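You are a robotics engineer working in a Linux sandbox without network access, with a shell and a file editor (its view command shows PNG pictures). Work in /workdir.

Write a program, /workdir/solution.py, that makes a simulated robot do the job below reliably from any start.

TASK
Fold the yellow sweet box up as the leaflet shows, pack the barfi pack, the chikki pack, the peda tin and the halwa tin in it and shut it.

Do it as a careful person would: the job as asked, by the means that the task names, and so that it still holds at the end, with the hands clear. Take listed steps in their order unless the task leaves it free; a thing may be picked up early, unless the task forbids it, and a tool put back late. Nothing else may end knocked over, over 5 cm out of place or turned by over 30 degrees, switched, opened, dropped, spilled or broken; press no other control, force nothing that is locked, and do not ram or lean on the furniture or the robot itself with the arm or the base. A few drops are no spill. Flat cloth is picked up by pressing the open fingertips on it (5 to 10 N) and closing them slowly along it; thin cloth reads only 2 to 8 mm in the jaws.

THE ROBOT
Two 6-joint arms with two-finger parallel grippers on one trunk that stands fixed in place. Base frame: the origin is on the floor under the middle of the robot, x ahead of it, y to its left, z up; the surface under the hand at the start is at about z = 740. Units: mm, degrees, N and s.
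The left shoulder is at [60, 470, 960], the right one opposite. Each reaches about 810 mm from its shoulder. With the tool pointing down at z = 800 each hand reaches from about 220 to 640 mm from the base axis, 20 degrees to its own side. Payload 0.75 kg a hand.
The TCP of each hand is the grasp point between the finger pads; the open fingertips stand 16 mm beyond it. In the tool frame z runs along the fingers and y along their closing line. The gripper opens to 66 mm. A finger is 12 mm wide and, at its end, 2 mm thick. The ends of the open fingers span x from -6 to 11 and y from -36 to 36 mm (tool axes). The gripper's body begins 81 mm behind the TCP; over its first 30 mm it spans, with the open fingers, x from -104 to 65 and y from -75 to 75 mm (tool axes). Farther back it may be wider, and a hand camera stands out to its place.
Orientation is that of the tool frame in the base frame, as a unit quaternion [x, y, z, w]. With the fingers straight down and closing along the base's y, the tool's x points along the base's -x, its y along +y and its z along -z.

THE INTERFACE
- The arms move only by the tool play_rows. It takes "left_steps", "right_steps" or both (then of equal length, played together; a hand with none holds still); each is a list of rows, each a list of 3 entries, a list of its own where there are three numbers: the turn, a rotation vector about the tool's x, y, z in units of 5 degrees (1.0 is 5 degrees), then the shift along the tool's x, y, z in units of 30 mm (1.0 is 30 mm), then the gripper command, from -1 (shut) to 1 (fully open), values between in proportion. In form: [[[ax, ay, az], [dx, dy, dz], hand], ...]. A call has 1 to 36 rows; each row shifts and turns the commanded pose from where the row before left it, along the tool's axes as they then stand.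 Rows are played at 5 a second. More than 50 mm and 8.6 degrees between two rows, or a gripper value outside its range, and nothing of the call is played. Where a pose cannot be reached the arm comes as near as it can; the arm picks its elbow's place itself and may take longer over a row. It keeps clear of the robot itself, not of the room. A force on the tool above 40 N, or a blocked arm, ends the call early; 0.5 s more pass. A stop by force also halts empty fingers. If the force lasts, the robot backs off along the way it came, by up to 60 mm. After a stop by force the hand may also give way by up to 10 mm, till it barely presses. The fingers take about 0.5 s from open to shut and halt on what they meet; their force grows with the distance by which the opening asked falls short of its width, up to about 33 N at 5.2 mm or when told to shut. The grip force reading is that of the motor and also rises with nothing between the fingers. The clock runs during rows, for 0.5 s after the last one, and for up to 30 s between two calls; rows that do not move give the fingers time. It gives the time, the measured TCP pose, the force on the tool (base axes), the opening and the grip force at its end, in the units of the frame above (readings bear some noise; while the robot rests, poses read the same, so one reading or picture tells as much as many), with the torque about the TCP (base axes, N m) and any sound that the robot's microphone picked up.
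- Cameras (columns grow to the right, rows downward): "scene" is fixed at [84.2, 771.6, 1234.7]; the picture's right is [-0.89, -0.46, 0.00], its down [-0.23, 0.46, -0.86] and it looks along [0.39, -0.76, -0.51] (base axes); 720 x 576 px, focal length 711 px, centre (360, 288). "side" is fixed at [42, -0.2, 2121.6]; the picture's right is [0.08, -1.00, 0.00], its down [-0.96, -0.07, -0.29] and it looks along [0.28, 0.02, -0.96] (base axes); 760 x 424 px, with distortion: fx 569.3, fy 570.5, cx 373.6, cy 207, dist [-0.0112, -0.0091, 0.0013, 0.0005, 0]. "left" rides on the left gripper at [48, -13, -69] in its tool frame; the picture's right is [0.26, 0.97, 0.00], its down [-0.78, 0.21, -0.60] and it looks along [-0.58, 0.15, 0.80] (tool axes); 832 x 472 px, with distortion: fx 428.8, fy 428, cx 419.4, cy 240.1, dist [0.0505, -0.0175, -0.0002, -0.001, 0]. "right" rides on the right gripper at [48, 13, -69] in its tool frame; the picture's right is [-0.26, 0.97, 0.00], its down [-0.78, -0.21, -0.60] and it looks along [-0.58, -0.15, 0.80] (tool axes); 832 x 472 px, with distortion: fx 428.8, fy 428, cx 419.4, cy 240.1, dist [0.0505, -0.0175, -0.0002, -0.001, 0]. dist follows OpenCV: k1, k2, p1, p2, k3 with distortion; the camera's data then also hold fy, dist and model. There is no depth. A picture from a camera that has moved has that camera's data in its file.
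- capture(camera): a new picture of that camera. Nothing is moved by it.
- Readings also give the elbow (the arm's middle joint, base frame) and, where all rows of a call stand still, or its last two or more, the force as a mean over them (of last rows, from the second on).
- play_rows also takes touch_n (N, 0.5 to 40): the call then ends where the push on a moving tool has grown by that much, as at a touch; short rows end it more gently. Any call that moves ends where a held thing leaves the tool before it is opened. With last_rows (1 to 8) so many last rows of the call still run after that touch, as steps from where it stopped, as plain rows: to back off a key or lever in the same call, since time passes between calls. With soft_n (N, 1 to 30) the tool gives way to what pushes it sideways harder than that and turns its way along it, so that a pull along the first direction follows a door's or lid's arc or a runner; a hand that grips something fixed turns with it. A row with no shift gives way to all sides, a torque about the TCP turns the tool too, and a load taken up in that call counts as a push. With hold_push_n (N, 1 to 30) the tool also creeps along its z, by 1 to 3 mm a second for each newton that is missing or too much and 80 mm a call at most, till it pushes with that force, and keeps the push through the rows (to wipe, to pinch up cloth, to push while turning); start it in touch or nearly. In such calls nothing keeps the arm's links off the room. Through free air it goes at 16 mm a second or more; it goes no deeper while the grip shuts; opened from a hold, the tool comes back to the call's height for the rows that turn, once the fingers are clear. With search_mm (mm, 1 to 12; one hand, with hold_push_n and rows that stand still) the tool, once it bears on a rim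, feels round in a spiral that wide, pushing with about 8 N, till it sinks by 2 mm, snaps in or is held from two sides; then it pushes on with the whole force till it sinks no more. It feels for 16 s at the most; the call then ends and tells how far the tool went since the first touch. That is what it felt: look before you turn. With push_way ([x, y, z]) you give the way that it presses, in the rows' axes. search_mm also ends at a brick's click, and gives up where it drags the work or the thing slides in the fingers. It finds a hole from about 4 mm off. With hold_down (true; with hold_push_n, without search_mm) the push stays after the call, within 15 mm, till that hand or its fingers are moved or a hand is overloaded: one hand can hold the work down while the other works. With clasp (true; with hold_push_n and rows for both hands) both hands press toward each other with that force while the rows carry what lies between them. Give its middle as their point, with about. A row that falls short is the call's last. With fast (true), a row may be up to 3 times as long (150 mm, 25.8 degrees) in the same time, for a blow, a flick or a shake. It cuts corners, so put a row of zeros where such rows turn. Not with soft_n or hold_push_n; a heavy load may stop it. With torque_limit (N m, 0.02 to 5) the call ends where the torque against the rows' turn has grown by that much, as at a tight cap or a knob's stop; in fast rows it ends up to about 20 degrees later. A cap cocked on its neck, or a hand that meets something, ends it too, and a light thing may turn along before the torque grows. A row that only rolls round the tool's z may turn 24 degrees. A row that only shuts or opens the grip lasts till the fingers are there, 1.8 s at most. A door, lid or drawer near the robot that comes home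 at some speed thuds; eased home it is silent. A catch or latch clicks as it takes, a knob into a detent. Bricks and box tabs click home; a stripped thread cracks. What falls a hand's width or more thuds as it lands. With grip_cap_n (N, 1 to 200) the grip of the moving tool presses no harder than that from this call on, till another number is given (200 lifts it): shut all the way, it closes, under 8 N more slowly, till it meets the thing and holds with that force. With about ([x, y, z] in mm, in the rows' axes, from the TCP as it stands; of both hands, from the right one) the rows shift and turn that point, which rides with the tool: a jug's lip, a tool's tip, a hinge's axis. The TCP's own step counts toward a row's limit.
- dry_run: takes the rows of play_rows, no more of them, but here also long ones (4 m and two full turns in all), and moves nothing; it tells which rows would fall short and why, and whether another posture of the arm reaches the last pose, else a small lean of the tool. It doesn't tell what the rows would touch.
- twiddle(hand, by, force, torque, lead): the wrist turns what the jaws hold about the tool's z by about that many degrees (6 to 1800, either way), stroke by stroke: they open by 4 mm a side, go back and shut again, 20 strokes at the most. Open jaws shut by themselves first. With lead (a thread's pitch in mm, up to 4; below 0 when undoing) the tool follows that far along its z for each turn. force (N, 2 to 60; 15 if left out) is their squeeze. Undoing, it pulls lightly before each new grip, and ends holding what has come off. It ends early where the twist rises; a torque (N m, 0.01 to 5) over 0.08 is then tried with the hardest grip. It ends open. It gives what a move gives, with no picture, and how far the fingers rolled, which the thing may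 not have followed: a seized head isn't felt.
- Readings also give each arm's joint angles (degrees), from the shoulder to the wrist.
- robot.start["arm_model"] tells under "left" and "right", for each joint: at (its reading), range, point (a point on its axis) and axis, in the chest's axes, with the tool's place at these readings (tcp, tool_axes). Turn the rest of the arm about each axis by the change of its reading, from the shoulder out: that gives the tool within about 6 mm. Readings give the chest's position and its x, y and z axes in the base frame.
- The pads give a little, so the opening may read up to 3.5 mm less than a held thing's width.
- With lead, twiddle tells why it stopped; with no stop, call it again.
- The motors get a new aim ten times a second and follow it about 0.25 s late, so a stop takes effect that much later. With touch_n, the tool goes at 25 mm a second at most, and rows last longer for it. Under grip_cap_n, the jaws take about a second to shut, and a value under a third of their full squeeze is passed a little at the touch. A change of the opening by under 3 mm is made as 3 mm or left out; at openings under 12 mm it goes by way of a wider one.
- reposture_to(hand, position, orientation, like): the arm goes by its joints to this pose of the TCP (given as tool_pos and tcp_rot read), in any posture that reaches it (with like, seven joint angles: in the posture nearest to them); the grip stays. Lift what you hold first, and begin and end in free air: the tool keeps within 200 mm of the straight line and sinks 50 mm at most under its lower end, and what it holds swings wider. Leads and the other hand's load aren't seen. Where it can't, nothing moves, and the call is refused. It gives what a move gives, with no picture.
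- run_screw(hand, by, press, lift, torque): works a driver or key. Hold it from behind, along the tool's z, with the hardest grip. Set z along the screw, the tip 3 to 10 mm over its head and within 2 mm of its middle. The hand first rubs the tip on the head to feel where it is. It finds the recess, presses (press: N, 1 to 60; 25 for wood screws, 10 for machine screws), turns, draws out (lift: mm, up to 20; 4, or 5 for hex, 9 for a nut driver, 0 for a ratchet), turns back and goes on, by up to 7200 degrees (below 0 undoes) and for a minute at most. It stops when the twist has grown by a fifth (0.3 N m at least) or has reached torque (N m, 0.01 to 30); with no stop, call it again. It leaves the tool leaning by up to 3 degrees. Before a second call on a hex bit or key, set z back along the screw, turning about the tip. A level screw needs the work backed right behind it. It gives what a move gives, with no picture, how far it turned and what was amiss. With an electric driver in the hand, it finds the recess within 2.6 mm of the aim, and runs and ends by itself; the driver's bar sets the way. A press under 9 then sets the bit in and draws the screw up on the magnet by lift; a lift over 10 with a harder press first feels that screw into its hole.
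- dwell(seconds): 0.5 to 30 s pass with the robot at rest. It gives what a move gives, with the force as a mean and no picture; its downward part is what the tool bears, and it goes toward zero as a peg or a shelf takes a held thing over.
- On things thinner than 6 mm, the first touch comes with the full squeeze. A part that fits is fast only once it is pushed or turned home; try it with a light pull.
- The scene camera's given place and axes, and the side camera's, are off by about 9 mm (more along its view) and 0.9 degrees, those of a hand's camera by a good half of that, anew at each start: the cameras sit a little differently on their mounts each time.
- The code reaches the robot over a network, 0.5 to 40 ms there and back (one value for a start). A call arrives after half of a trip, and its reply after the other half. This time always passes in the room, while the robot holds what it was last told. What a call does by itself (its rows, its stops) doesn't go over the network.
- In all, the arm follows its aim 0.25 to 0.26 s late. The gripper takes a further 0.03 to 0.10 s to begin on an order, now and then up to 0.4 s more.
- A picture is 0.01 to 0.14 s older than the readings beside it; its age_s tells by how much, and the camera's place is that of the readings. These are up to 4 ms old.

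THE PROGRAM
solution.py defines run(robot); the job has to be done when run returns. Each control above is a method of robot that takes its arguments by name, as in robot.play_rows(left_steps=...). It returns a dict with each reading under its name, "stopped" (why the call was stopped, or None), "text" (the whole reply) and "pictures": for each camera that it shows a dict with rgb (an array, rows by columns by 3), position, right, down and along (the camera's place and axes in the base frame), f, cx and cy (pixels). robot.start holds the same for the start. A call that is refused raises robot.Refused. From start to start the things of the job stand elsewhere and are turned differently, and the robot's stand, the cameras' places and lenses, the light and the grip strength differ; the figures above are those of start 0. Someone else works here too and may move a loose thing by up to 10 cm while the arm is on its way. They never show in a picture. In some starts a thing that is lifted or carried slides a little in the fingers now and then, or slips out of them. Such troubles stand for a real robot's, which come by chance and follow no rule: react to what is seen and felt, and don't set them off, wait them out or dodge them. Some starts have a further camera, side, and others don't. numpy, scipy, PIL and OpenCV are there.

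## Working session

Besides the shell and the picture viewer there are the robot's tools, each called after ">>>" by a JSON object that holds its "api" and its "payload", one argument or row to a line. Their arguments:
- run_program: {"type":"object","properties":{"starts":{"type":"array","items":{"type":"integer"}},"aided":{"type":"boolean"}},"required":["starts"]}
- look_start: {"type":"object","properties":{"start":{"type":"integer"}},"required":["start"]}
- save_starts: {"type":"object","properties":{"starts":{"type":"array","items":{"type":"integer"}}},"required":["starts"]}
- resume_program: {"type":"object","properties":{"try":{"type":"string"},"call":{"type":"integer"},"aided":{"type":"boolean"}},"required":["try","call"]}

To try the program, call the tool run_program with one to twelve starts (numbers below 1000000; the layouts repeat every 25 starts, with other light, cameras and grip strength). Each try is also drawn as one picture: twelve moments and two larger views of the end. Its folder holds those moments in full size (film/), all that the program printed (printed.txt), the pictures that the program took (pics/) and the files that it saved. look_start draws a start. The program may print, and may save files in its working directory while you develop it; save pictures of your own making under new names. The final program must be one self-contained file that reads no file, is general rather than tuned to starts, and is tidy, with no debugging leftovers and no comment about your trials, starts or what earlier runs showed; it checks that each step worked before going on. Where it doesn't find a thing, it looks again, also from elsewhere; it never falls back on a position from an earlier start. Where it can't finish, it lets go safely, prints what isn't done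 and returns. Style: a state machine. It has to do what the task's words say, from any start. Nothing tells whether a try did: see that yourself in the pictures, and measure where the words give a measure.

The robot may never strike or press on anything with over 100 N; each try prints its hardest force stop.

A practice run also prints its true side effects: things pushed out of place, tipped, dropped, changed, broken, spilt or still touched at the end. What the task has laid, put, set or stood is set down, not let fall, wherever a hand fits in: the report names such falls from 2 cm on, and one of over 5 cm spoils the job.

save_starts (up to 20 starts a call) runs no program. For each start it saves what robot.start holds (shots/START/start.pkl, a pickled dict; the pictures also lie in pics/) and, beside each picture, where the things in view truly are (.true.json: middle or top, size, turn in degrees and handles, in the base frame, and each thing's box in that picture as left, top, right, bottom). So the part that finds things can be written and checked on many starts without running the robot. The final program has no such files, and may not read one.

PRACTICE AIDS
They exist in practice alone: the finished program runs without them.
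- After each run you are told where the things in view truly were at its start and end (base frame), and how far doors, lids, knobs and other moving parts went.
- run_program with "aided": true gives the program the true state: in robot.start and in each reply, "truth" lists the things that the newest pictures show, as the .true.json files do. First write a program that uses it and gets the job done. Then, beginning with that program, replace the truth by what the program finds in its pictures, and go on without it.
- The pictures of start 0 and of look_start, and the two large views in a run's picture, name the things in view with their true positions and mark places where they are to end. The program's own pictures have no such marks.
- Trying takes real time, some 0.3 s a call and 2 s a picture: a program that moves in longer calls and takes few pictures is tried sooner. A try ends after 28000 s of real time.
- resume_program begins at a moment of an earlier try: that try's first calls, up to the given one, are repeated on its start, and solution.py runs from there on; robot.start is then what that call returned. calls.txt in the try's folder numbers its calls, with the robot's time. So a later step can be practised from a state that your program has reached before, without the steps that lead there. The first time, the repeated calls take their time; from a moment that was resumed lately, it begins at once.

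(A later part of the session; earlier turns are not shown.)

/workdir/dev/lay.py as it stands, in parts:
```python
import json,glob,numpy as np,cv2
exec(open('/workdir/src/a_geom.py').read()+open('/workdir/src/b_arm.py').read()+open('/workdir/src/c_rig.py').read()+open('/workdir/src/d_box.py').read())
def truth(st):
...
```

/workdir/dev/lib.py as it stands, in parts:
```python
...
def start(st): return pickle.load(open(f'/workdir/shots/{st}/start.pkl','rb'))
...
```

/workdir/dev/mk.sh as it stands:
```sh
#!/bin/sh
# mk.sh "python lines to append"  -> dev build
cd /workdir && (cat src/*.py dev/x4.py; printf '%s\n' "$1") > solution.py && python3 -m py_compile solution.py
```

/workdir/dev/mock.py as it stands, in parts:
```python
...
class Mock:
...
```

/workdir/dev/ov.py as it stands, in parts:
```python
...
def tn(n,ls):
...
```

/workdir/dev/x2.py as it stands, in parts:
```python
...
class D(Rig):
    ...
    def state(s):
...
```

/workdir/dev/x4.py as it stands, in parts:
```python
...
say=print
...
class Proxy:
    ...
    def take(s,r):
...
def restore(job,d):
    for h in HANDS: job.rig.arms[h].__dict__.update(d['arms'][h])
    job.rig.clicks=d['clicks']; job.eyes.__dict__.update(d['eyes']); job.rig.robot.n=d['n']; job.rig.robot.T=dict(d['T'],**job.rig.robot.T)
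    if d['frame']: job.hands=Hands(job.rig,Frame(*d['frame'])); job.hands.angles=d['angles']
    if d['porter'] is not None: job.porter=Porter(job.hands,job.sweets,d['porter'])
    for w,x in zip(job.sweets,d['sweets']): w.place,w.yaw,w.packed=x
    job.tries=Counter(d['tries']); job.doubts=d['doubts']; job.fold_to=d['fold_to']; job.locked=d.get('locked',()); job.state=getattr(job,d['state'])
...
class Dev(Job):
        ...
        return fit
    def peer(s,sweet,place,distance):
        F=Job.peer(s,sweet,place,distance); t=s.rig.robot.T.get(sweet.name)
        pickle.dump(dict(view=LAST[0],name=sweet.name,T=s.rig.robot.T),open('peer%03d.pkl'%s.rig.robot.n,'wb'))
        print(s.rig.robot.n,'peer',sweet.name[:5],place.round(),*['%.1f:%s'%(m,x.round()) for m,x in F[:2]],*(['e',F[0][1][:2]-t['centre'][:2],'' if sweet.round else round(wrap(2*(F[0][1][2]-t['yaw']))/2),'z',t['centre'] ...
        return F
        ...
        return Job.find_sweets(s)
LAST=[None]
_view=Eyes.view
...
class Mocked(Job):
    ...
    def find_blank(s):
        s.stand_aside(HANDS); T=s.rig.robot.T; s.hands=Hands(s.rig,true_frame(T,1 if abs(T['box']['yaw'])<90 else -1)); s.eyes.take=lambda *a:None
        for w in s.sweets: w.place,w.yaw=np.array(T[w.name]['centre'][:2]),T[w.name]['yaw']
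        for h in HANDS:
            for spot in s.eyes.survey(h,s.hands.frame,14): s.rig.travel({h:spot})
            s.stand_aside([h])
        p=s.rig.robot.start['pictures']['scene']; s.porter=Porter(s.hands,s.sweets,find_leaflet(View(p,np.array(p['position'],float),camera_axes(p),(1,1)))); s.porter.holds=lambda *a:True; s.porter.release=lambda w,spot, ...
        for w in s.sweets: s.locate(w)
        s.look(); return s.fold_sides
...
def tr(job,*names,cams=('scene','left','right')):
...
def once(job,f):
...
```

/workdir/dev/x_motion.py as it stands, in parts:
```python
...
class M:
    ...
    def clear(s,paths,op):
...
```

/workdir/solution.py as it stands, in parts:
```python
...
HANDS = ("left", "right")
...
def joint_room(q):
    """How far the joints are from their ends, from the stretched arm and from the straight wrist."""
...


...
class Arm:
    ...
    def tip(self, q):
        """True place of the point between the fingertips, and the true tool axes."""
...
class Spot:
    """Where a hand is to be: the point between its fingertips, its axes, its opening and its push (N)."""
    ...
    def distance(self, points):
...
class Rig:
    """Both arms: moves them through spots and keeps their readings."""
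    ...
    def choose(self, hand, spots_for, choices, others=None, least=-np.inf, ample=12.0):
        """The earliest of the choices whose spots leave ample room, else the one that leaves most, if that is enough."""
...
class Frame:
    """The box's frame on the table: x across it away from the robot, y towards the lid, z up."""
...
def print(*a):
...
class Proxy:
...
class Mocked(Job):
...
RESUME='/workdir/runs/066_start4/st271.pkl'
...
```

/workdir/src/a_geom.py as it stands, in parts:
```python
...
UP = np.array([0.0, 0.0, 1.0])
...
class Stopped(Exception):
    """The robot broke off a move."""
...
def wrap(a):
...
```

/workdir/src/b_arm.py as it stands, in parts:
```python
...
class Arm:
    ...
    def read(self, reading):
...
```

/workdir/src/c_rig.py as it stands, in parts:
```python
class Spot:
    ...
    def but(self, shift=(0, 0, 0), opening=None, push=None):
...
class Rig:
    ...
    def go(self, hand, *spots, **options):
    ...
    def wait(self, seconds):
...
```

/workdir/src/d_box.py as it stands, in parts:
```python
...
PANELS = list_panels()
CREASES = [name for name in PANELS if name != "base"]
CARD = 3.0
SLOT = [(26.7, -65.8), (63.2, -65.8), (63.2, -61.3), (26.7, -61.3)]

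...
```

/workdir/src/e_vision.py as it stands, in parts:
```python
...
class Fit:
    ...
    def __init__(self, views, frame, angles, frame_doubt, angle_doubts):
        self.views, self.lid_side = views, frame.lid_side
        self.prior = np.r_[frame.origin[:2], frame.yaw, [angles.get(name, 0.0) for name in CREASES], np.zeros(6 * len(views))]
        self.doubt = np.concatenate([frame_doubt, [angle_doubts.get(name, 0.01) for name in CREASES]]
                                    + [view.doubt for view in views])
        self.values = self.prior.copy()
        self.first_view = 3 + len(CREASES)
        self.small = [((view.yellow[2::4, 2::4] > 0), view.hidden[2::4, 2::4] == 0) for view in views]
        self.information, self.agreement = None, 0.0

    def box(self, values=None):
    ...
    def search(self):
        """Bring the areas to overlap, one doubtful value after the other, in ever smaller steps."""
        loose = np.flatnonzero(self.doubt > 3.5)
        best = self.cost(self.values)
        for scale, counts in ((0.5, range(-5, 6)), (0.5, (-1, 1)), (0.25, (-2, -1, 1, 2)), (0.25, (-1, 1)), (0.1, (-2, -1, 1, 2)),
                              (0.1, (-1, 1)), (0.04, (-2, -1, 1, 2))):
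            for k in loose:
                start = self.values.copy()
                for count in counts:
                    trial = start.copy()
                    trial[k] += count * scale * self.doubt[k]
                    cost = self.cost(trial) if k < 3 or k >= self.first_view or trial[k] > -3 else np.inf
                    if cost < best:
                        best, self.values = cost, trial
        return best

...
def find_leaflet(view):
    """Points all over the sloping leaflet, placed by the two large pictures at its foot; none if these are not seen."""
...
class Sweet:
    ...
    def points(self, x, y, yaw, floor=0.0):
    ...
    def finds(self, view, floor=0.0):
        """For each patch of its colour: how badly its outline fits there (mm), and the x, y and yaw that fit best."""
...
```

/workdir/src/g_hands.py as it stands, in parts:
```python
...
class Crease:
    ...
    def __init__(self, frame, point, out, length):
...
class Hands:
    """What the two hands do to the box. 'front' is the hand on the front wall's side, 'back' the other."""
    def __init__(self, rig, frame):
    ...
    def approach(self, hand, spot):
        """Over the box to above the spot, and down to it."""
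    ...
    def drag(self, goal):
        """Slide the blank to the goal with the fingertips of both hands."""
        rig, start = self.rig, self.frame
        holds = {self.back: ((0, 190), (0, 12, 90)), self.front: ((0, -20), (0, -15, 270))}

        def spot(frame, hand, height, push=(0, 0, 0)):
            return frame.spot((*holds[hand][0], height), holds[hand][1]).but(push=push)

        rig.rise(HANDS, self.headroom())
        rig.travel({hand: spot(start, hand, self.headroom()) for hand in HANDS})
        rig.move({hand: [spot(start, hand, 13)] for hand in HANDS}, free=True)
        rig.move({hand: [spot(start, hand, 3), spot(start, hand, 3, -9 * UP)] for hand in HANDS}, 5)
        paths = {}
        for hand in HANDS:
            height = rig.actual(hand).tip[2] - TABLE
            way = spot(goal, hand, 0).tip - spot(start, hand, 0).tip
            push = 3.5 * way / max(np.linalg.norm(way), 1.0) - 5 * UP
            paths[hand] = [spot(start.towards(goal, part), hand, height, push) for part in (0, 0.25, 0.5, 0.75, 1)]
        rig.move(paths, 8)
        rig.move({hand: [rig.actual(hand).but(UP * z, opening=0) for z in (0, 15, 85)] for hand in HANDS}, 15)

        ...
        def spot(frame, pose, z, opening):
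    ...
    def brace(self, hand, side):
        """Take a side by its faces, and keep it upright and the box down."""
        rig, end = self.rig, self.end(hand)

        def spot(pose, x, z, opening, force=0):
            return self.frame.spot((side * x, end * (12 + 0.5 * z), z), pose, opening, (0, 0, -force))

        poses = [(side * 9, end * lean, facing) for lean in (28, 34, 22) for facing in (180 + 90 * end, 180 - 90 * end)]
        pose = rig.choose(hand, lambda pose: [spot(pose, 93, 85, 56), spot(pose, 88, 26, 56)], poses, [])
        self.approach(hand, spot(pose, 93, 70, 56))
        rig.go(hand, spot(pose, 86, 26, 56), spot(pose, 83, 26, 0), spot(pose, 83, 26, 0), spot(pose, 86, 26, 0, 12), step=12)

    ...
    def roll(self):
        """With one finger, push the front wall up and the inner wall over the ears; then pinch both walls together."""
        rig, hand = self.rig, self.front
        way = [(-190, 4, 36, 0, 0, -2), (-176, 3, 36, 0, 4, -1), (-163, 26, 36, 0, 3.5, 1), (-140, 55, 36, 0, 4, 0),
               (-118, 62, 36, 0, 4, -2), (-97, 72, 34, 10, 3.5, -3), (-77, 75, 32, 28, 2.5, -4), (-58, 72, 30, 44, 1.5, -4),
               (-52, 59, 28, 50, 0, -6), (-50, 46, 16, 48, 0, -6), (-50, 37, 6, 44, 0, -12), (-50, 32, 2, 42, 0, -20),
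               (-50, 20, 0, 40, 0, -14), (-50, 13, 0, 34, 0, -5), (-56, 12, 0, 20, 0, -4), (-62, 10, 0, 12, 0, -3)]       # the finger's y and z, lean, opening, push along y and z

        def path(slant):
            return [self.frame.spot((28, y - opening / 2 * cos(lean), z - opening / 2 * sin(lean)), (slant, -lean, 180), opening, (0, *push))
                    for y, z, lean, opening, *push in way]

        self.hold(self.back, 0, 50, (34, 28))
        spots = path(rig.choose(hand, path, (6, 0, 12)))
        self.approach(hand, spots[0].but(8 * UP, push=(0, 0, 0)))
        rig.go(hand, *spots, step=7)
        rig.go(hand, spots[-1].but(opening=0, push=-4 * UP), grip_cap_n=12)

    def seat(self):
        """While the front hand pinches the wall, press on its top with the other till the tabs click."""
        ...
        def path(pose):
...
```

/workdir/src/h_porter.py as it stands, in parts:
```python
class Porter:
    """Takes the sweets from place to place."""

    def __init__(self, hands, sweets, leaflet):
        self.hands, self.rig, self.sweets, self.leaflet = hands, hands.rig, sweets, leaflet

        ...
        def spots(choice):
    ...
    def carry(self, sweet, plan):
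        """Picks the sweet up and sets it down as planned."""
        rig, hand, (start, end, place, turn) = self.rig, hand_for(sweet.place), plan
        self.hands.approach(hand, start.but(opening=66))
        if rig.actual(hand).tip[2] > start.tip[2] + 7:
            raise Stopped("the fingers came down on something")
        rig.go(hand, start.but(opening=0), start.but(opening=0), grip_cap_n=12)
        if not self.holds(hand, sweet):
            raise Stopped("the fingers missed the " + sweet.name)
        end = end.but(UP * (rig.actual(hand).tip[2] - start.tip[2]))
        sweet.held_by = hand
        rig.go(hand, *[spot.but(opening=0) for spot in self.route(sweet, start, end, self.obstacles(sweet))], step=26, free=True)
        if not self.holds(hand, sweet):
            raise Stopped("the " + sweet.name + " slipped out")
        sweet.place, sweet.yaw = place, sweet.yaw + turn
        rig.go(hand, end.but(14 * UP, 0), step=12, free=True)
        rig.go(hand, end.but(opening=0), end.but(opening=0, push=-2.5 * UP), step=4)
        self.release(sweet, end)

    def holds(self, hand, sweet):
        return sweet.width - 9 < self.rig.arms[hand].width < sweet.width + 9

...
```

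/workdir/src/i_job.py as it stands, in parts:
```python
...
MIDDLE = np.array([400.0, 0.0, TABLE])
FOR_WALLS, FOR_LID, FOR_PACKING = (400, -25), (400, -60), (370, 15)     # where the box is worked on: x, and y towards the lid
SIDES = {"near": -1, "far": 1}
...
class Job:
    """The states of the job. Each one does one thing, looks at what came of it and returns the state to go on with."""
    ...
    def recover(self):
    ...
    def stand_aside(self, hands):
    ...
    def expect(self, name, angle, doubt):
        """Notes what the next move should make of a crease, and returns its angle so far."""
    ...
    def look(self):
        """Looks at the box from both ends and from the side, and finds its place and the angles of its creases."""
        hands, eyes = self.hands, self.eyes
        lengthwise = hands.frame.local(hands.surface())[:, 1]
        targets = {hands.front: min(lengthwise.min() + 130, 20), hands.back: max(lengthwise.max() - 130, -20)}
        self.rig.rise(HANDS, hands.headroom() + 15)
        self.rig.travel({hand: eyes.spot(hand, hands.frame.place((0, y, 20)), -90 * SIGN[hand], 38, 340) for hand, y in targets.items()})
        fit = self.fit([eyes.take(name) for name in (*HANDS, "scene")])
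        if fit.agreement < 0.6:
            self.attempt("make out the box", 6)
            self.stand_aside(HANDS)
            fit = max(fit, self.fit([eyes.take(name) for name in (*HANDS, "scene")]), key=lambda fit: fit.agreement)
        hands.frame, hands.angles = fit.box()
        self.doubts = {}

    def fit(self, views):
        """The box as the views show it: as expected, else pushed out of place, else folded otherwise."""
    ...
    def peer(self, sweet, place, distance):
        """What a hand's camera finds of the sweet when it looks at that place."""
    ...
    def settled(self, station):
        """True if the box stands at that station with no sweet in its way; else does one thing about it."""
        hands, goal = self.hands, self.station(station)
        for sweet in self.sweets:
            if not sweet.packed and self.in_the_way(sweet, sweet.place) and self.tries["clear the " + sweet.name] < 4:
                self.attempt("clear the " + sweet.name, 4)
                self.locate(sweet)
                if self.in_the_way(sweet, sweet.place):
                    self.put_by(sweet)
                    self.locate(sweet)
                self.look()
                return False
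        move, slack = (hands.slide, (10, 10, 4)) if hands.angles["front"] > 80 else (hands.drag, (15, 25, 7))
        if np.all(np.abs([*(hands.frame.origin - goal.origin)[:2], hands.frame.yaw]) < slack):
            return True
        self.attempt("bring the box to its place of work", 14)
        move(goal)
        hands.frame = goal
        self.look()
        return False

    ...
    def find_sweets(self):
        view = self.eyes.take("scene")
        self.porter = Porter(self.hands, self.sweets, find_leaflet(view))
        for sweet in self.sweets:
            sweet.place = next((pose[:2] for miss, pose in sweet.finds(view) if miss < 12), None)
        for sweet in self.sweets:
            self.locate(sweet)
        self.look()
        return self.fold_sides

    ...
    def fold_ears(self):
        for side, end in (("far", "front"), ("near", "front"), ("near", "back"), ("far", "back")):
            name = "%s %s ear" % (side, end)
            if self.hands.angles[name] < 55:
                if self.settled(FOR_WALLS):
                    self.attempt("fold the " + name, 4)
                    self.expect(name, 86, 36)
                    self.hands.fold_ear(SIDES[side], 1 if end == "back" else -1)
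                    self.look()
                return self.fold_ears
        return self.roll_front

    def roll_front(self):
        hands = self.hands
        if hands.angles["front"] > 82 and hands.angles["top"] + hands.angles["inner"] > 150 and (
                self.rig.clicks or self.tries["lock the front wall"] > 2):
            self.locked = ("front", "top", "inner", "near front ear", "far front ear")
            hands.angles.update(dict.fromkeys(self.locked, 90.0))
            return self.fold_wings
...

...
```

>>> {"api": "resume_program", "payload": {
  "try": "066_start4",
  "call": 271,
  "aided": true
}}

```text
start 4: the program ran to its end; ended at 727 s after 26 calls; force stops 0; side effects: sweet box is still touched; sweet box front is still touched; sweet box inner is still touched; picture: runs/070_start4/film.png
truly, at the start (base frame, mm): yellow sweet box middle [381.0, -28.0, 741.0], turned 13.0 degrees; barfi pack middle [377.0, -422.0, 751.0], turned -134.0 degrees; yellow sweet box inside top [381.0, -26.0, 743.0], turned 13.0 degrees; chikki pack middle [495.0, -452.0, 750.0], turned -146.0 degrees; peda tin middle [536.0, 279.0, 751.0], turned -115.0 degrees; halwa tin middle [580.0, 379.0, 751.0], turned -88.0 degrees; yellow sweet box lid middle [338.0, 157.0, 741.0], turned to -0.0 degrees (shut 90.0, open 0.0); yellow sweet box back wall middle [359.0, 67.0, 741.0], turned to -0.0 degrees (shut 90.0, open 0.0); yellow sweet box left lid wing middle [243.0, 137.0, 741.0], turned to 0.0 degrees (shut 90.0, open 0.0); yellow sweet box left front ear middle [300.0, -147.0, 741.0], turned to -0.0 degrees (shut 90.0, open 0.0); yellow sweet box left back ear middle [255.0, 42.0, 741.0], turned to 0.0 degrees (shut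 90.0, open 0.0); yellow sweet box lid flap middle [318.0, 242.0, 741.0], turned to 0.0 degrees (shut 90.0, open 0.0); yellow sweet box front wall middle [404.0, -122.0, 741.0], turned to -0.0 degrees (shut 90.0, open 0.0); yellow sweet box right lid wing middle [431.0, 182.0, 741.0], turned to 0.0 degrees (shut 90.0, open 0.0); yellow sweet box wall top middle [410.0, -150.0, 741.0], turned to -0.0 degrees (shut 90.0, open 0.0); yellow sweet box inner wall middle [417.0, -178.0, 741.0], turned to -0.0 degrees (shut 90.0, open 0.0)
truly, at the end (base frame, mm): yellow sweet box middle [396.0, -28.0, 741.0], turned 2.0 degrees; barfi pack middle [377.0, -422.0, 751.0], turned -134.0 degrees; yellow sweet box inside top [396.0, -26.0, 743.0], turned 2.0 degrees; chikki pack middle [495.0, -452.0, 750.0], turned -146.0 degrees; peda tin middle [536.0, 279.0, 751.0], turned -115.0 degrees; halwa tin middle [580.0, 379.0, 751.0], turned -88.0 degrees; yellow sweet box front wall middle [398.0, -99.0, 767.0], turned to 90.6 degrees (shut 90.0, open 0.0); yellow sweet box inner wall middle [397.0, -89.0, 773.0], turned to 129.6 degrees (shut 90.0, open 0.0); yellow sweet box right front ear middle [450.0, -94.0, 767.0], turned to 90.0 degrees (shut 90.0, open 0.0); yellow sweet box back wall middle [393.0, 70.0, 741.0], turned to 0.1 degrees (shut 90.0, open 0.0); yellow sweet box wall top middle [398.0, -96.0, 795.0], turned to 37.1 degrees (shut 90.0, open 0.0); yellow sweet box right back ear middle [447.0, 43.0, 767.0], turned to 88.8 degrees (shut 90.0, open 0.0); yellow sweet box left back ear middle [341.0, 40.0, 767.0], turned to 87.2 degrees (shut 90.0, open 0.0); yellow sweet box left front ear middle [346.0, -97.0, 767.0], turned to 90.1 degrees (shut 90.0, open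 0.0); yellow sweet box right side middle [477.0, -25.0, 767.0], turned to 90.2 degrees (shut 90.0, open 0.0); yellow sweet box left side middle [314.0, -30.0, 767.0], turned to 90.3 degrees (shut 90.0, open 0.0)
truly, parts that move: yellow sweet box lid turns from 90 (shut) to 0 (open) degrees: -0 at the start, -0 to -0 on the way, -0 at the end; yellow sweet box back wall turns from 90 (shut) to 0 (open) degrees: -0 at the start, -0 to 0.2 on the way, 0.1 at the end; yellow sweet box left lid wing turns from 90 (shut) to 0 (open) degrees: 0 at the start, 0 to 0.1 on the way, 0.1 at the end; yellow sweet box left front ear turns from 90 (shut) to 0 (open) degrees: -0 at the start, -0 to 90.1 on the way, 90.1 at the end; yellow sweet box left back ear turns from 90 (shut) to 0 (open) degrees: 0 at the start, 0 to 87.3 on the way, 87.2 at the end; yellow sweet box lid flap turns from 90 (shut) to 0 (open) degrees: 0 at the start, 0 to 0.1 on the way, 0.1 at the end; yellow sweet box front wall turns from 90 (shut) to 0 (open) degrees: -0 at the start, -0.1 to 90.6 on the way, 90.6 at the end; yellow sweet box right lid wing turns from 90 (shut) to 0 (open) degrees: 0 at the start, 0 to 0.1 on the way, 0.1 at the end
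277 [  25. -159.   25.] w0 g19 [-1. -0. -6.] fr=6 to=6 in=36
279 [  29. -121.   58.] w0 g20 [-6. -7.  2.] fr=25 to=14 in=57
281 [ 31. -54.  59.] w48 g2 [-5. -4. 10.] fr=75 to=14 in=90
283 [ 31. -49.  47.] w49 g2 [-4. -2.  8.] fr=83 to=14 in=110
285 [ 25. -50.  28.] w45 g2 [-3. -2.  6.] fr=90 to=14 in=138
287 [ 19. -49.  14.] w43 g3 [-3.  0.  7.] fr=91 to=24 in=135
289 [ 18. -49.   5.] w41 g2 [-5. -1.  4.] fr=90 to=24 in=134
291 [ 21. -45.   5.] w34 g1 [-7. -4.  2.] fr=90 to=19 in=135
293 [ 20. -49.   5.] w23 g15 [-10.  -7.  -0.] fr=90 to=23 in=135
295 [ 20. -54.   4.] w18 g19 [ 4.  9. -1.] fr=91 to=34 in=131
DONE 297 t=727 {'bring the box to its place of work': 2, 'prise up the far side': 2, 'prise up the i
```

```bash
cd /workdir; cat > dev/e27.py <<'E'
def prepare(job):
    rig=job.rig; H=job.hands; wait=rig.wait
    def rep():
        ar=rig.arms[H.front]; say(rig.robot.n,'w%.0f g%.0f'%(ar.width,ar.squeeze),ar.force.round(),rig.arms[H.back].force.round(),rig.clicks,tr(job,'front','top','inner',cams=(H.front,'scene')))
    rig.wait=lambda s:(wait(s),rep())
    def f():
        H.roll(); rep(); H.seat(); rep()
    once(job,f)
E
dev/mk.sh "RESUME='/workdir/runs/066_start4/st271.pkl'
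$(cat dev/e27.py)"
```

```text
(no output)
```

>>> {"api": "resume_program", "payload": {
  "try": "066_start4",
  "call": 271,
  "aided": true
}}

```text
start 4: the program ran to its end; ended at 751 s after 32 calls; force stops 0; side effects: none; picture: runs/071_start4/film.png
truly, at the start (base frame, mm): yellow sweet box middle [381.0, -28.0, 741.0], turned 13.0 degrees; barfi pack middle [377.0, -422.0, 751.0], turned -134.0 degrees; yellow sweet box inside top [381.0, -26.0, 743.0], turned 13.0 degrees; chikki pack middle [495.0, -452.0, 750.0], turned -146.0 degrees; peda tin middle [536.0, 279.0, 751.0], turned -115.0 degrees; halwa tin middle [580.0, 379.0, 751.0], turned -88.0 degrees; yellow sweet box lid middle [338.0, 157.0, 741.0], turned to -0.0 degrees (shut 90.0, open 0.0); yellow sweet box back wall middle [359.0, 67.0, 741.0], turned to -0.0 degrees (shut 90.0, open 0.0); yellow sweet box left lid wing middle [243.0, 137.0, 741.0], turned to 0.0 degrees (shut 90.0, open 0.0); yellow sweet box left front ear middle [300.0, -147.0, 741.0], turned to -0.0 degrees (shut 90.0, open 0.0); yellow sweet box left back ear middle [255.0, 42.0, 741.0], turned to 0.0 degrees (shut 90.0, open 0.0); yellow sweet box lid flap middle [318.0, 242.0, 741.0], turned to 0.0 degrees (shut 90.0, open 0.0); yellow sweet box front wall middle [404.0, -122.0, 741.0], turned to -0.0 degrees (shut 90.0, open 0.0); yellow sweet box right lid wing middle [431.0, 182.0, 741.0], turned to 0.0 degrees (shut 90.0, open 0.0); yellow sweet box wall top middle [410.0, -150.0, 741.0], turned to -0.0 degrees (shut 90.0, open 0.0); yellow sweet box inner wall middle [417.0, -178.0, 741.0], turned to -0.0 degrees (shut 90.0, open 0.0)
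truly, at the end (base frame, mm): yellow sweet box middle [407.0, -24.0, 741.0], turned 2.0 degrees; barfi pack middle [377.0, -422.0, 751.0], turned -134.0 degrees; yellow sweet box inside top [407.0, -22.0, 743.0], turned 2.0 degrees; chikki pack middle [495.0, -452.0, 750.0], turned -146.0 degrees; peda tin middle [536.0, 279.0, 751.0], turned -115.0 degrees; halwa tin middle [580.0, 379.0, 751.0], turned -88.0 degrees; yellow sweet box wall top middle [410.0, -92.0, 793.0], turned to 78.5 degrees (shut 90.0, open 0.0); yellow sweet box inner wall middle [410.0, -89.0, 769.0], turned to 100.6 degrees (shut 90.0, open 0.0); yellow sweet box front wall middle [410.0, -96.0, 767.0], turned to 89.6 degrees (shut 90.0, open 0.0); yellow sweet box right front ear middle [462.0, -90.0, 767.0], turned to 89.6 degrees (shut 90.0, open 0.0); yellow sweet box left side middle [325.0, -27.0, 767.0], turned to 88.8 degrees (shut 90.0, open 0.0); yellow sweet box left back ear middle [351.0, 43.0, 768.0], turned to 87.1 degrees (shut 90.0, open 0.0); yellow sweet box left front ear middle [358.0, -94.0, 768.0], turned to 89.6 degrees (shut 90.0, open 0.0); yellow sweet box right side middle [489.0, -21.0, 767.0], turned to 90.6 degrees (shut 90.0, open 0.0); yellow sweet box back wall middle [404.0, 73.0, 742.0], turned to 0.0 degrees (shut 90.0, open 0.0); yellow sweet box right back ear middle [457.0, 47.0, 767.0], turned to 88.6 degrees (shut 90.0, open 0.0)
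truly, parts that move: yellow sweet box lid turns from 90 (shut) to 0 (open) degrees: -0 at the start, -0.1 to -0 on the way, -0.1 at the end; yellow sweet box back wall turns from 90 (shut) to 0 (open) degrees: -0 at the start, -0.4 to 0.2 on the way, 0 at the end; yellow sweet box left lid wing turns from 90 (shut) to 0 (open) degrees: 0 at the start, 0 to 0.1 on the way, 0.1 at the end; yellow sweet box left front ear turns from 90 (shut) to 0 (open) degrees: -0 at the start, -0 to 90 on the way, 89.6 at the end; yellow sweet box left back ear turns from 90 (shut) to 0 (open) degrees: 0 at the start, 0 to 87.3 on the way, 87.1 at the end; yellow sweet box lid flap turns from 90 (shut) to 0 (open) degrees: 0 at the start, 0 to 0.1 on the way, 0.1 at the end; yellow sweet box front wall turns from 90 (shut) to 0 (open) degrees: -0 at the start, -0.1 to 90.6 on the way, 89.6 at the end; yellow sweet box right lid wing turns from 90 (shut) to 0 (open) degrees: 0 at the start, 0 to 0.1 on the way, 0.1 at the end
279 w17 g10 [-9. -6.  2.] [ 2. -3. 24.] 0 fr=91 to=38 in=129
287 w9 g12 [1. 1. 9.] [-1.  2. 15.] 0 fr=90 to=61 in=119
290 w9 g12 [1. 1. 8.] [ 2. -4. 24.] 0 fr=90 to=68 in=112
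293 w9 g11 [0. 1. 8.] [ 5. -8. 26.] 0 fr=90 to=72 in=108
296 w9 g11 [0. 1. 6.] [ 2. -3. 30.] 0 fr=90 to=78 in=103
299 w9 g12 [-1.  1.  8.] [ 5. -7. 34.] 1 fr=90 to=80 in=100
302 w60 g0 [ 0.  1. -4.] [ 5. -9. -3.] 1 fr=90 to=78 in=101
DONE 303 t=751 {'bring the box to its place of work': 2, 'prise up the far side': 2, 'prise up the i
```

```bash
cd /workdir; python3 - <<'E'
def sub(f,a,b):
    s=open(f).read(); assert s.count(a)==1,(f,a,s.count(a)); open(f,'w').write(s.replace(a,b))
sub('src/g_hands.py','''        rig.go(hand, *spots, step=7)
        rig.go(hand, spots[-1].but(opening=0, push=-4 * UP), grip_cap_n=12)''','''        rig.go(hand, *spots[:-2], step=7)
        rig.go(hand, *spots[-2:], spots[-1].but(opening=0, push=-4 * UP), step=7, grip_cap_n=6)''')
sub('src/g_hands.py','''(-50, 37, 6, 44, 0, -12), (-50, 32, 2, 42, 0, -20),
               (-50, 20, 0, 40, 0, -14), (-50, 13, 0, 34, 0, -5),''','''(-50, 37, 6, 44, 0, -10), (-50, 30, 2, 42, 0, -12),
               (-50, 20, 0, 40, 0, -9), (-50, 13, 0, 34, 0, -5),''')
E
dev/mk.sh "RESUME='/workdir/runs/066_start1/st305.pkl'
$(cat dev/e27.py)"
```

```text
(no output)
```

>>> {"api": "resume_program", "payload": {
  "try": "066_start1",
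  "call": 305,
  "aided": true
}}

```text
start 1: the program crashed; ended at 764 s after 0 calls; force stops 0; side effects: none; picture: runs/072_start1/film.png
truly, at the start (base frame, mm): yellow sweet box middle [462.0, -43.0, 741.0], turned -178.0 degrees; barfi pack middle [406.0, -399.0, 751.0], turned 127.0 degrees; yellow sweet box inside top [462.0, -45.0, 743.0], turned -178.0 degrees; chikki pack middle [589.0, -343.0, 750.0], turned -156.0 degrees; peda tin middle [383.0, 247.0, 751.0], turned 31.0 degrees; halwa tin middle [471.0, 318.0, 751.0], turned -122.0 degrees; yellow sweet box right front ear middle [352.0, 51.0, 741.0], turned to -0.0 degrees (shut 90.0, open 0.0); yellow sweet box wall top middle [458.0, 83.0, 741.0], turned to -0.0 degrees (shut 90.0, open 0.0); yellow sweet box front wall middle [459.0, 54.0, 741.0], turned to -0.0 degrees (shut 90.0, open 0.0); yellow sweet box inner wall middle [458.0, 111.0, 741.0], turned to -0.0 degrees (shut 90.0, open 0.0); yellow sweet box right side middle [355.0, -46.0, 741.0], turned to -0.0 degrees (shut 90.0, open 0.0); yellow sweet box right back ear middle [357.0, -143.0, 741.0], turned to 0.0 degrees (shut 90.0, open 0.0); yellow sweet box right lid wing middle [371.0, -238.0, 741.0], turned to 0.0 degrees (shut 90.0, open 0.0); yellow sweet box back wall middle [464.0, -141.0, 741.0], turned to -0.0 degrees (shut 90.0, open 0.0); yellow sweet box left front ear middle [566.0, 57.0, 741.0], turned to -0.0 degrees (shut 90.0, open 0.0); yellow sweet box lid middle [467.0, -233.0, 741.0], turned to 0.0 degrees (shut 90.0, open 0.0)
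truly, at the end (base frame, mm): yellow sweet box middle [408.0, 6.0, 742.0], turned -177.0 degrees; barfi pack middle [406.0, -399.0, 751.0], turned 127.0 degrees; yellow sweet box inside top [408.0, 4.0, 743.0], turned -177.0 degrees; chikki pack middle [589.0, -343.0, 750.0], turned -156.0 degrees; peda tin middle [373.0, 284.0, 751.0], turned 33.0 degrees; halwa tin middle [471.0, 318.0, 751.0], turned -122.0 degrees; yellow sweet box inner wall middle [399.0, 158.0, 753.0], turned to 27.2 degrees (shut 90.0, open 0.0); yellow sweet box lid flap middle [423.0, -270.0, 742.0], turned to 0.1 degrees (shut 90.0, open 0.0); yellow sweet box wall top middle [401.0, 132.0, 742.0], turned to 0.2 degrees (shut 90.0, open 0.0); yellow sweet box left front ear middle [461.0, 78.0, 772.0], turned to 88.4 degrees (shut 90.0, open 0.0); yellow sweet box front wall middle [402.0, 103.0, 742.0], turned to -0.0 degrees (shut 90.0, open 0.0); yellow sweet box right front ear middle [350.0, 72.0, 769.0], turned to 88.8 degrees (shut 90.0, open 0.0); yellow sweet box lid middle [418.0, -183.0, 741.0], turned to -0.0 degrees (shut 90.0, open 0.0); yellow sweet box right lid wing middle [322.0, -191.0, 742.0], turned to 0.2 degrees (shut 90.0, open 0.0); yellow sweet box left lid wing middle [514.0, -181.0, 742.0], turned to 0.2 degrees (shut 90.0, open 0.0); yellow sweet box left side middle [494.0, 11.0, 767.0], turned to 80.3 degrees (shut 90.0, open 0.0)
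truly, parts that move: yellow sweet box right front ear turns from 90 (shut) to 0 (open) degrees: -0 at the start, -31.3 to 170.8 on the way, 88.8 at the end; yellow sweet box wall top turns from 90 (shut) to 0 (open) degrees: -0 at the start, -0.1 to 9.9 on the way, 0.2 at the end; yellow sweet box front wall turns from 90 (shut) to 0 (open) degrees: -0 at the start, -0.2 to 0.9 on the way, -0 at the end; yellow sweet box inner wall turns from 90 (shut) to 0 (open) degrees: -0 at the start, -0.1 to 50.1 on the way, 27.2 at the end; yellow sweet box right side turns from 90 (shut) to 0 (open) degrees: -0 at the start, -0 to 147.6 on the way, 85.7 at the end; yellow sweet box right back ear turns from 90 (shut) to 0 (open) degrees: 0 at the start, -31.3 to 165.3 on the way, 85.8 at the end; yellow sweet box right lid wing turns from 90 (shut) to 0 (open) degrees: 0 at the start, 0 to 0.2 on the way, 0.2 at the end; yellow sweet box back wall turns from 90 (shut) to 0 (open) degrees: -0 at the start, -0.1 to 0.3 on the way, 0 at the end
Traceback (most recent call last):
  File "solution.py", line 1758, in run
    if 'RESUME' in globals() and not mock(): restore(job,pickle.load(open(RESUME,'rb')))
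                                                                     ~~~~^^^^^^^^^^^^^
FileNotFoundError: [Errno 2] No such file or directory: '/workdir/runs/066_start1/st305.pkl'
```

```bash
cd /workdir; python3 - <<'E'
def sub(f,a,b):
    s=open(f).read(); assert s.count(a)==1,(f,a,s.count(a)); open(f,'w').write(s.replace(a,b))
sub('src/i_job.py','''        if hands.angles["front"] > 82 and hands.angles["top"] + hands.angles["inner"] > 150 and (
                self.rig.clicks or self.tries["lock the front wall"] > 2):''','''        if hands.angles["front"] > 82 and (self.rig.clicks or self.tries["lock the front wall"] > 2):''')
sub('dev/x4.py',"    def peer(s,sweet,place,distance):\n        F=","    def recover(s):\n        Job.recover(s); s.state=s.state\n    def peer(s,sweet,place,distance):\n        F=")
E
cat > dev/mk.sh <<'E'
#!/bin/sh
# mk.sh "python lines to append"  -> dev build
cd /workdir && (cat src/*.py dev/x4.py; printf '%s\n' "$1") > solution.py && python3 -m py_compile solution.py
f=$(grep -o "^RESUME='[^']*'" solution.py | cut -d"'" -f2); [ -z "$f" ] || [ -f "$f" ] || { echo "MISSING $f"; ls $(dirname $f) | grep '^st' | tr '\n' ' '; }
E
python3 dev/ov.py 0.75 runs/066_start7/look204.pkl runs/066_start7/look218.pkl
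```

```text
runs/066_start7/look204.pkl 0.88 {'back': (0, 0.0), 'lid': (0, -0.0), 'flap': (1, 0.2), 'far front ear': (85, -3.3)}
runs/066_start7/look218.pkl 0.92 {'back': (0, -0.1), 'lid': (0, 0.1), 'flap': (1, 0.1), 'near front ear': (93, 92.2)}
```

View /workdir/v/m.png

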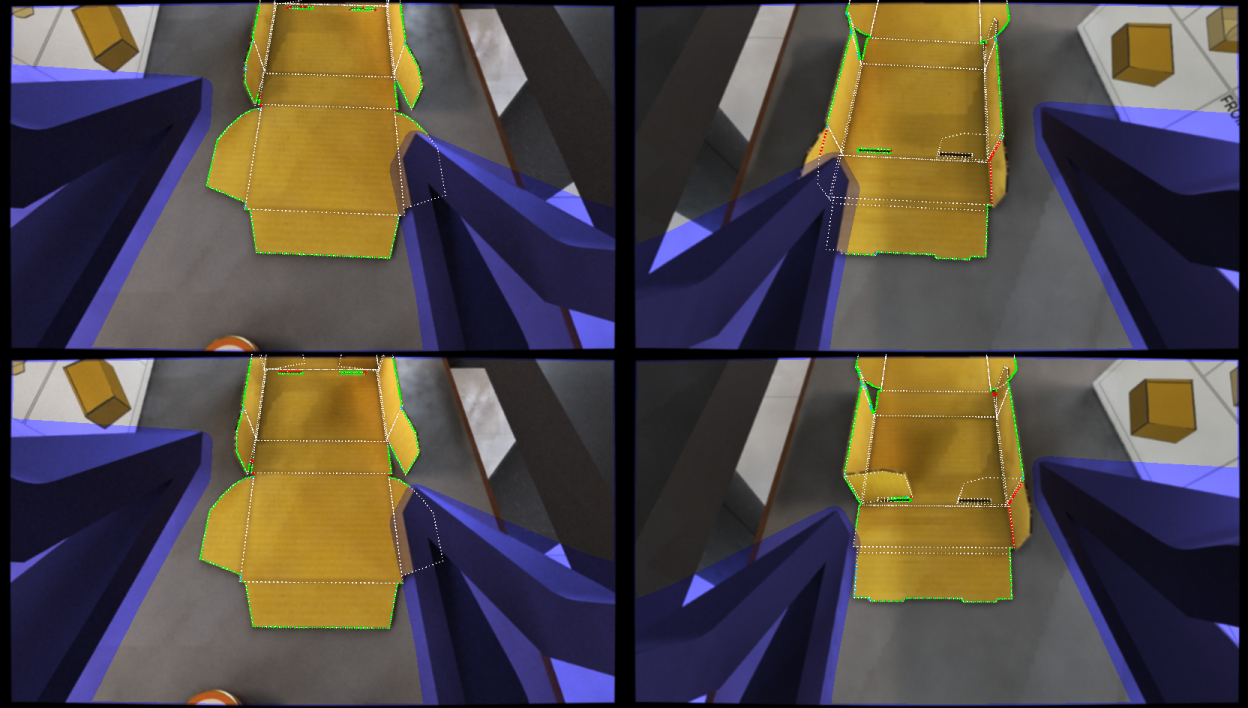

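```bash
cd /workdir; python3 - <<'E'
def sub(f,a,b):
    s=open(f).read(); assert s.count(a)==1,(f,a,s.count(a)); open(f,'w').write(s.replace(a,b))
sub('src/d_box.py','CARD = 3.0\n','EARS = [name for name in PANELS if name.endswith("ear")]\nCARD = 3.0\n')
sub('src/e_vision.py','''        self.first_view = 3 + len(CREASES)
''','''        self.first_view = 3 + len(CREASES)
        self.lowest = np.r_[[-np.inf] * 3, [-40 if name in EARS else -3 for name in CREASES], [-np.inf] * 6 * len(views)]
''')
sub('src/e_vision.py',"if k < 3 or k >= self.first_view or trial[k] > -3 else","if trial[k] > self.lowest[k] else")
sub('src/i_job.py','''        hands.frame, hands.angles = fit.box()
        self.doubts = {}
''','''        hands.frame, hands.angles = fit.box()
        hands.angles.update({name: 88.0 for name in EARS if hands.angles[name] > 55})      # folded in, they hardly show
        self.doubts = {name: 40.0 for name in EARS if hands.angles[PANELS[name][0]] > 45}
''')
sub('src/i_job.py','self.expect(name, 86, 36)','self.expect(name, 88, 40)')
sub('src/g_hands.py','for lean in (28, 34, 22) for facing in (180 + 90 * end, 180 - 90 * end)]\n        pose = rig.choose(hand, lambda pose: [spot(pose, 93','for lean in (28, 34, 40, 46, 22) for facing in (180 + 90 * end, 180 - 90 * end)]\n        pose = rig.choose(hand, lambda pose: [spot(pose, 93')
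E
cat > dev/scan2.py <<'E'
"""scan2.py phase "[(x,y,yaw),..]": least margins per step"""
import sys,os,traceback; sys.path.insert(0,'/workdir/dev'); from mock import *
os.chdir('/tmp'); G={}; exec(open('/workdir/solution.py').read().split("\nRESUME=")[0],G); G['MOCK']=True
globals().update({k:v for k,v in G.items() if k not in('__name__','mock')})
W={}
def pl(s,steps,free=False,**o):
    mg=d=xm=zm=1e9
    for i in range(max(len(p) for p in steps.values())):
        T={}
        for h,a in s.arms.items():
            q,op,_=steps[h][min(i,len(steps[h])-1)] if h in steps else (a.aim,a.opening,0)
            T[h]=Spot(*a.tip(q),op); mg=min(mg,joint_room(q))
        if i%2==0:
          for h,g in (HANDS,HANDS[::-1]):
            X=T[h].points(); d=min(d,T[g].distance(X)); xm=min(xm,X[:,0].min()-172); zm=min(zm,X[48:,2].min()-748)
    n=[f.name for f in traceback.extract_stack() if f.name in('prise','hold','fold','brace','fold_ear','roll','seat','raise_lid','shut','look','slide','drag')][-1]
    for k,v in (('j',mg),('h',d-5),('x',xm),('z',zm)): W[n+'.'+k]=min(W.get(n+'.'+k,1e9),v)
    G['_play'](s,steps,False,**o)
    for h in steps: s.arms[h].q=s.arms[h].aim.copy()
Rig.play=pl
ph=sys.argv[1]
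for x,y,yaw in eval(sys.argv[2]):
    W.clear(); job=G['JOB']=Mocked(Proxy(Mock(4,G))); job.eyes.take=lambda *a:None; job.settled=lambda st:True
    job.hands=Hands(job.rig,Frame(x,y,yaw,1)); job.stand_aside(HANDS)
    A=job.hands.angles
    if ph!='walls': A.update({n:90. for n in CREASES if n.endswith(('side','ear')) or n in('front','top','inner')})
    if ph=='pack': A.update({'near wing':95,'far wing':95,'flap':60}); job.pack=job.shut
    job.state,end={'walls':(job.fold_sides,'fold_wings'),'lid':(job.fold_wings,'raise_lid'),'pack':(job.raise_lid,None)}[ph]
    while job.state and job.state.__name__!=end: job.state=job.state()
    print(x,y,yaw,' '.join('%s%.0f'%(k,v) for k,v in W.items() if v<3))
E
dev/mk.sh ""; python3 dev/scan2.py walls "[(x,y,0) for x in (375,390,405,420) for y in (-50,-25,0)]+[(395,-25,-7),(395,-25,7)]"; python3 - <<'E'
import pickle
d=pickle.load(open('/workdir/shots/4/start.pkl','rb')); m=d['arm_model']['left']; print([j['range'] for j in m['joints']] if 'joints' in m else m)
E
```

```text
{'at': [51.71, 15.4, 0.0, 79.95, 0.19, 85.52, 51.3], 'range': [[-175.0, 175.0], [-104.0, 70.0], [0.0, 0.0], [2.0, 178.0], [-175.0, 175.0], [-105.0, 126.0], [-175.0, 175.0]], 'point': [[60.0, 470.0, -48.1], [60.0, 470.0, 0.0], [60.0, 470.0, 0.0], [144.9, 362.4, 273.4], [268.3, 206.1, 254.8], [330.0, 127.9, 245.5], [328.7, 129.0, 140.7]], 'axis': [[0.0, 0.0, -1.0], [0.7849, 0.6196, 0.0], [0.0, 0.0, 0.0], [0.7849, 0.6196, 0.0], [-0.6169, 0.7815, 0.0932], [0.7847, 0.6198, -0.0033], [0.0119, -0.0098, 0.9999]], 'slides': [False, False, False, False, False, False, False], 'tcp': [327.7, 129.9, 45.7], 'tool_axes': [[-0.9999, 0.0061, 0.0112], [0.0062, 0.9999, 0.0097], [-0.0112, 0.0098, -0.9999]]}Traceback (most recent call last):
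  File "/workdir/dev/scan2.py", line 24, in <module>
    job.hands=Hands(job.rig,Frame(x,y,yaw,1)); job.stand_aside(HANDS)
                                               ~~~~~~~~~~~~~~~^^^^^^^
  File "<string>", line 1321, in stand_aside
  File "<string>", line 347, in travel
  File "/workdir/dev/scan2.py", line 16, in pl
    n=[f.name for f in traceback.extract_stack() if f.name in('prise','hold','fold','brace','fold_ear','roll','seat','raise_lid','shut','look','slide','drag')][-1]
      ~~~~~~~~~~~~~~~~~~~~~~~~~~~~~~~~~~~~~~~~~~~~~~~~~~~~~~~~~~~~~~~~~~~~~~~~~~~~~~~~~~~~~~~~~~~~~~~~~~~~~~~~~~~~~~~~~~~~~~~~~~~~~~~~~~~~~~~~~~~~~~~~~~~~~~~~~^^^^
IndexError: list index out of range
```

```bash
cd /workdir; sed -i "s/    n=\[f.name for f in traceback.extract_stack() if f.name in(\(.*\))\]\[-1\]/    n=(['-']+[f.name for f in traceback.extract_stack() if f.name in(\1)])[-1]/" dev/scan2.py; python3 dev/scan2.py walls "[(x,y,0) for x in (375,390,405,420) for y in (-50,-25,0)]+[(395,-25,-7),(395,-25,7)]"; echo; python3 dev/scan2.py lid "[(x,y,0) for x in (385,400,415) for y in (-75,-60,-45)]"; echo;  python3 dev/scan2.py pack "[(x,y,0) for x in (358,370,382) for y in (3,15,27)]"
```

```text
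375 -50 0 fold.h-10 seat.h2
375 -25 0 fold.h-10 seat.h2
375 0 0 fold.h-7 seat.h3
390 -50 0 
390 -25 0 seat.h2
390 0 0 
405 -50 0 
405 -25 0 
405 0 0 fold.j-4
420 -50 0 brace.j-2 fold_ear.j-2
420 -25 0 prise.j0 fold.j-1
420 0 0 look.j-4 fold.j-9
395 -25 -7 
395 -25 7 prise.j-6 fold.j-1 fold_ear.h2

385 -75 0 prise.h2
385 -60 0 prise.h2
385 -45 0 prise.h2
400 -75 0 prise.h2
400 -60 0 prise.h2
400 -45 0 prise.h2
415 -75 0 prise.h2
415 -60 0 prise.h2
415 -45 0 prise.h2

358 3 0 shut.h2
358 15 0 shut.h2
358 27 0 shut.h2
370 3 0 raise_lid.j3 shut.h2
370 15 0 shut.h2
370 27 0 shut.h2
382 3 0 raise_lid.j-0 shut.h2
382 15 0 shut.h2
382 27 0 shut.h2
```

```bash
cd /workdir; for s in 1 7 4; do grep -A1 -E "settled.drag " runs/066_start$s/log.txt | grep -v "^--" | paste - - | sed 's/play [a-z_.]*//; s/  */ /g' | cut -c1-150| sed -n '2,4p'; done; grep -E "look" runs/066_start4/printed.txt | head -3;  grep -E "look" runs/066_start7/printed.txt | head -5
```

```text
104 l F[ 3 -4 14] w0 g26 r F[-1 0 14] w0 g25	 l e[ 0. -0.1 1.3] r e[-0.1 0.2 1.2]
105 l F[ 7 -8 4] w0 g26 r F[7 2 2] w0 g24	 l e[ 0.7 -1.4 0. ] r e[0.1 1.6 0.7]
106 l F[ 2 -1 -6] w0 g26 r F[ 1 0 -5] w0 g25	 l e[ 0.3 -2. -3.2] r e[ 0.9 2.2 -0.7]
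118 l F[-3 3 14] w0 g15 r F[-2 -1 20] w0 g16	 l e[-1.8 -0.7 0.6] r e[-1.3 1. 3.8]
119 l F[ 7 -8 3] w0 g15 r F[ -4 -10 10] w0 g16	 l e[-2.6 -1.4 0.9] r e[ 5.1 -6. 0.2]
120 l F[-1 0 -6] w0 g15 r F[ 0 1 -4] w0 g16	 l e[-0.5 0.7 -1.7] r e[-1.8 -3.2 -8.1]
103 l F[ 3 -3 17] w0 g19 r F[-1 -1 16] w0 g19	 l e[ 0.4 -1.3 2.8] r e[-0.5 -0.2 1.7]
104 l F[-8 4 8] w0 g19 r F[-4 -7 7] w0 g19	 l e[-1.2 -0.7 -0.2] r e[ 6. -3.3 0.7]
105 l F[ 1 -1 -5] w0 g19 r F[ 0 0 -4] w0 g20	 l e[-0.3 -1. 0.8] r e[ 1.1 -1.4 -3.7]
100 look 0.94 [380 -32 13] e-0.9,-3.9,-0.2
110 look 0.94 [401 -27 8] e-1.6,-4.1,0.0
120 look 0.94 [400 -28 6] e-2.0,-4.2,-0.0
81 look 0.98 [422 -112 -0] e-2.0,-2.1,-0.4
98 look 0.98 [422 -112 -0] e-1.9,-2.0,-0.4
115 look 0.98 [422 -112 -0] e-1.9,-1.8,-0.4
125 look 0.96 [411 -41 1] e-2.3,-0.9,0.3
139 look 0.93 [411 -41 1] e-2.4,-2.1,0.3 ns=20(20)
```

```bash
cd /workdir; python3 - <<'E'
def sub(f,a,b):
    s=open(f).read(); assert s.count(a)==1,(f,a,s.count(a)); open(f,'w').write(s.replace(a,b))
f='src/g_hands.py'
sub(f,"spot(start, hand, 3, -9 * UP)","spot(start, hand, 3, -12 * UP)")
sub(f,"push = 3.5 * way / max(np.linalg.norm(way), 1.0) - 5 * UP","push = 5 * way / max(np.linalg.norm(way), 1.0) - 12 * UP")
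f='src/i_job.py'
sub(f,"(400, -25), (400, -60), (370, 15)","(397, -30), (400, -60), (370, 15)")
sub(f,"(hands.drag, (15, 25, 7))","(hands.drag, (12, 20, 5))")
sub(f,"Porter(self.hands, self.sweets, find_leaflet(view))","Porter(self.hands, self.eyes, self.sweets, find_leaflet(view))")
f='src/h_porter.py'
sub(f,"""    def __init__(self, hands, sweets, leaflet):
        self.hands, self.rig, self.sweets, self.leaflet = hands, hands.rig, sweets, leaflet""","""    def __init__(self, hands, eyes, sweets, leaflet):
        self.hands, self.rig, self.eyes, self.sweets, self.leaflet = hands, hands.rig, eyes, sweets, leaflet""")
sub(f,"""        self.hands.approach(hand, start.but(opening=66))
""","""        self.hands.approach(hand, start.but(36 * UP, 66))
        if not self.still_there(hand, sweet):
            raise Stopped("the " + sweet.name + " is no longer where it was seen")
        rig.go(hand, start.but(opening=66), step=6)
""")
sub(f,"""    def holds(self, hand, sweet):""","""    def still_there(self, hand, sweet):
        return any(np.linalg.norm(pose[:2] - sweet.place) < 7 and (sweet.round or abs(wrap(2 * (pose[2] - sweet.yaw))) < 24)
                   for _, pose in sweet.finds(self.eyes.take(hand)))

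    def holds(self, hand, sweet):""")
f='dev/x4.py'
sub(f,"Porter(job.hands,job.sweets,d['porter'])","Porter(job.hands,job.eyes,job.sweets,d['porter'])")
sub(f,"Porter(s.hands,s.sweets,find_leaflet","Porter(s.hands,s.eyes,s.sweets,find_leaflet")
sub(f,"s.porter.holds=lambda *a:True;","s.porter.holds=s.porter.still_there=lambda *a:True;")
sub(f,"LAST=[None]","""_st=Porter.still_there
def still(s,hand,sweet):
    F=sweet.finds(s.eyes.take(hand)); pickle.dump(dict(view=LAST[0],name=sweet.name,T=s.rig.robot.T),open('peer%03d.pkl'%s.rig.robot.n,'wb'))
    print(s.rig.robot.n,'above',sweet.name[:5],*['%.1f:%s %.0f'%(m,x[:2]-sweet.place,wrap(2*(x[2]-sweet.yaw))/2) for m,x in F[:2]]); return _st(s,hand,sweet)
Porter.still_there=still
_init=Stopped.__init__
def sinit(s,*a):
    _init(s,*a)
    if not a[0].startswith(('stopped','a pose')): print(JOB.rig.robot.n,'stopped:',a[0])
Stopped.__init__=sinit
LAST=[None]""")
E
dev/mk.sh ""; python3 dev/mock.py 1 | tail -5
```

```text
pick put_by peda tin [383. 247.] [350. 290.]
DONE 369 t=0 {'bring the box to its place of work': 3}
```

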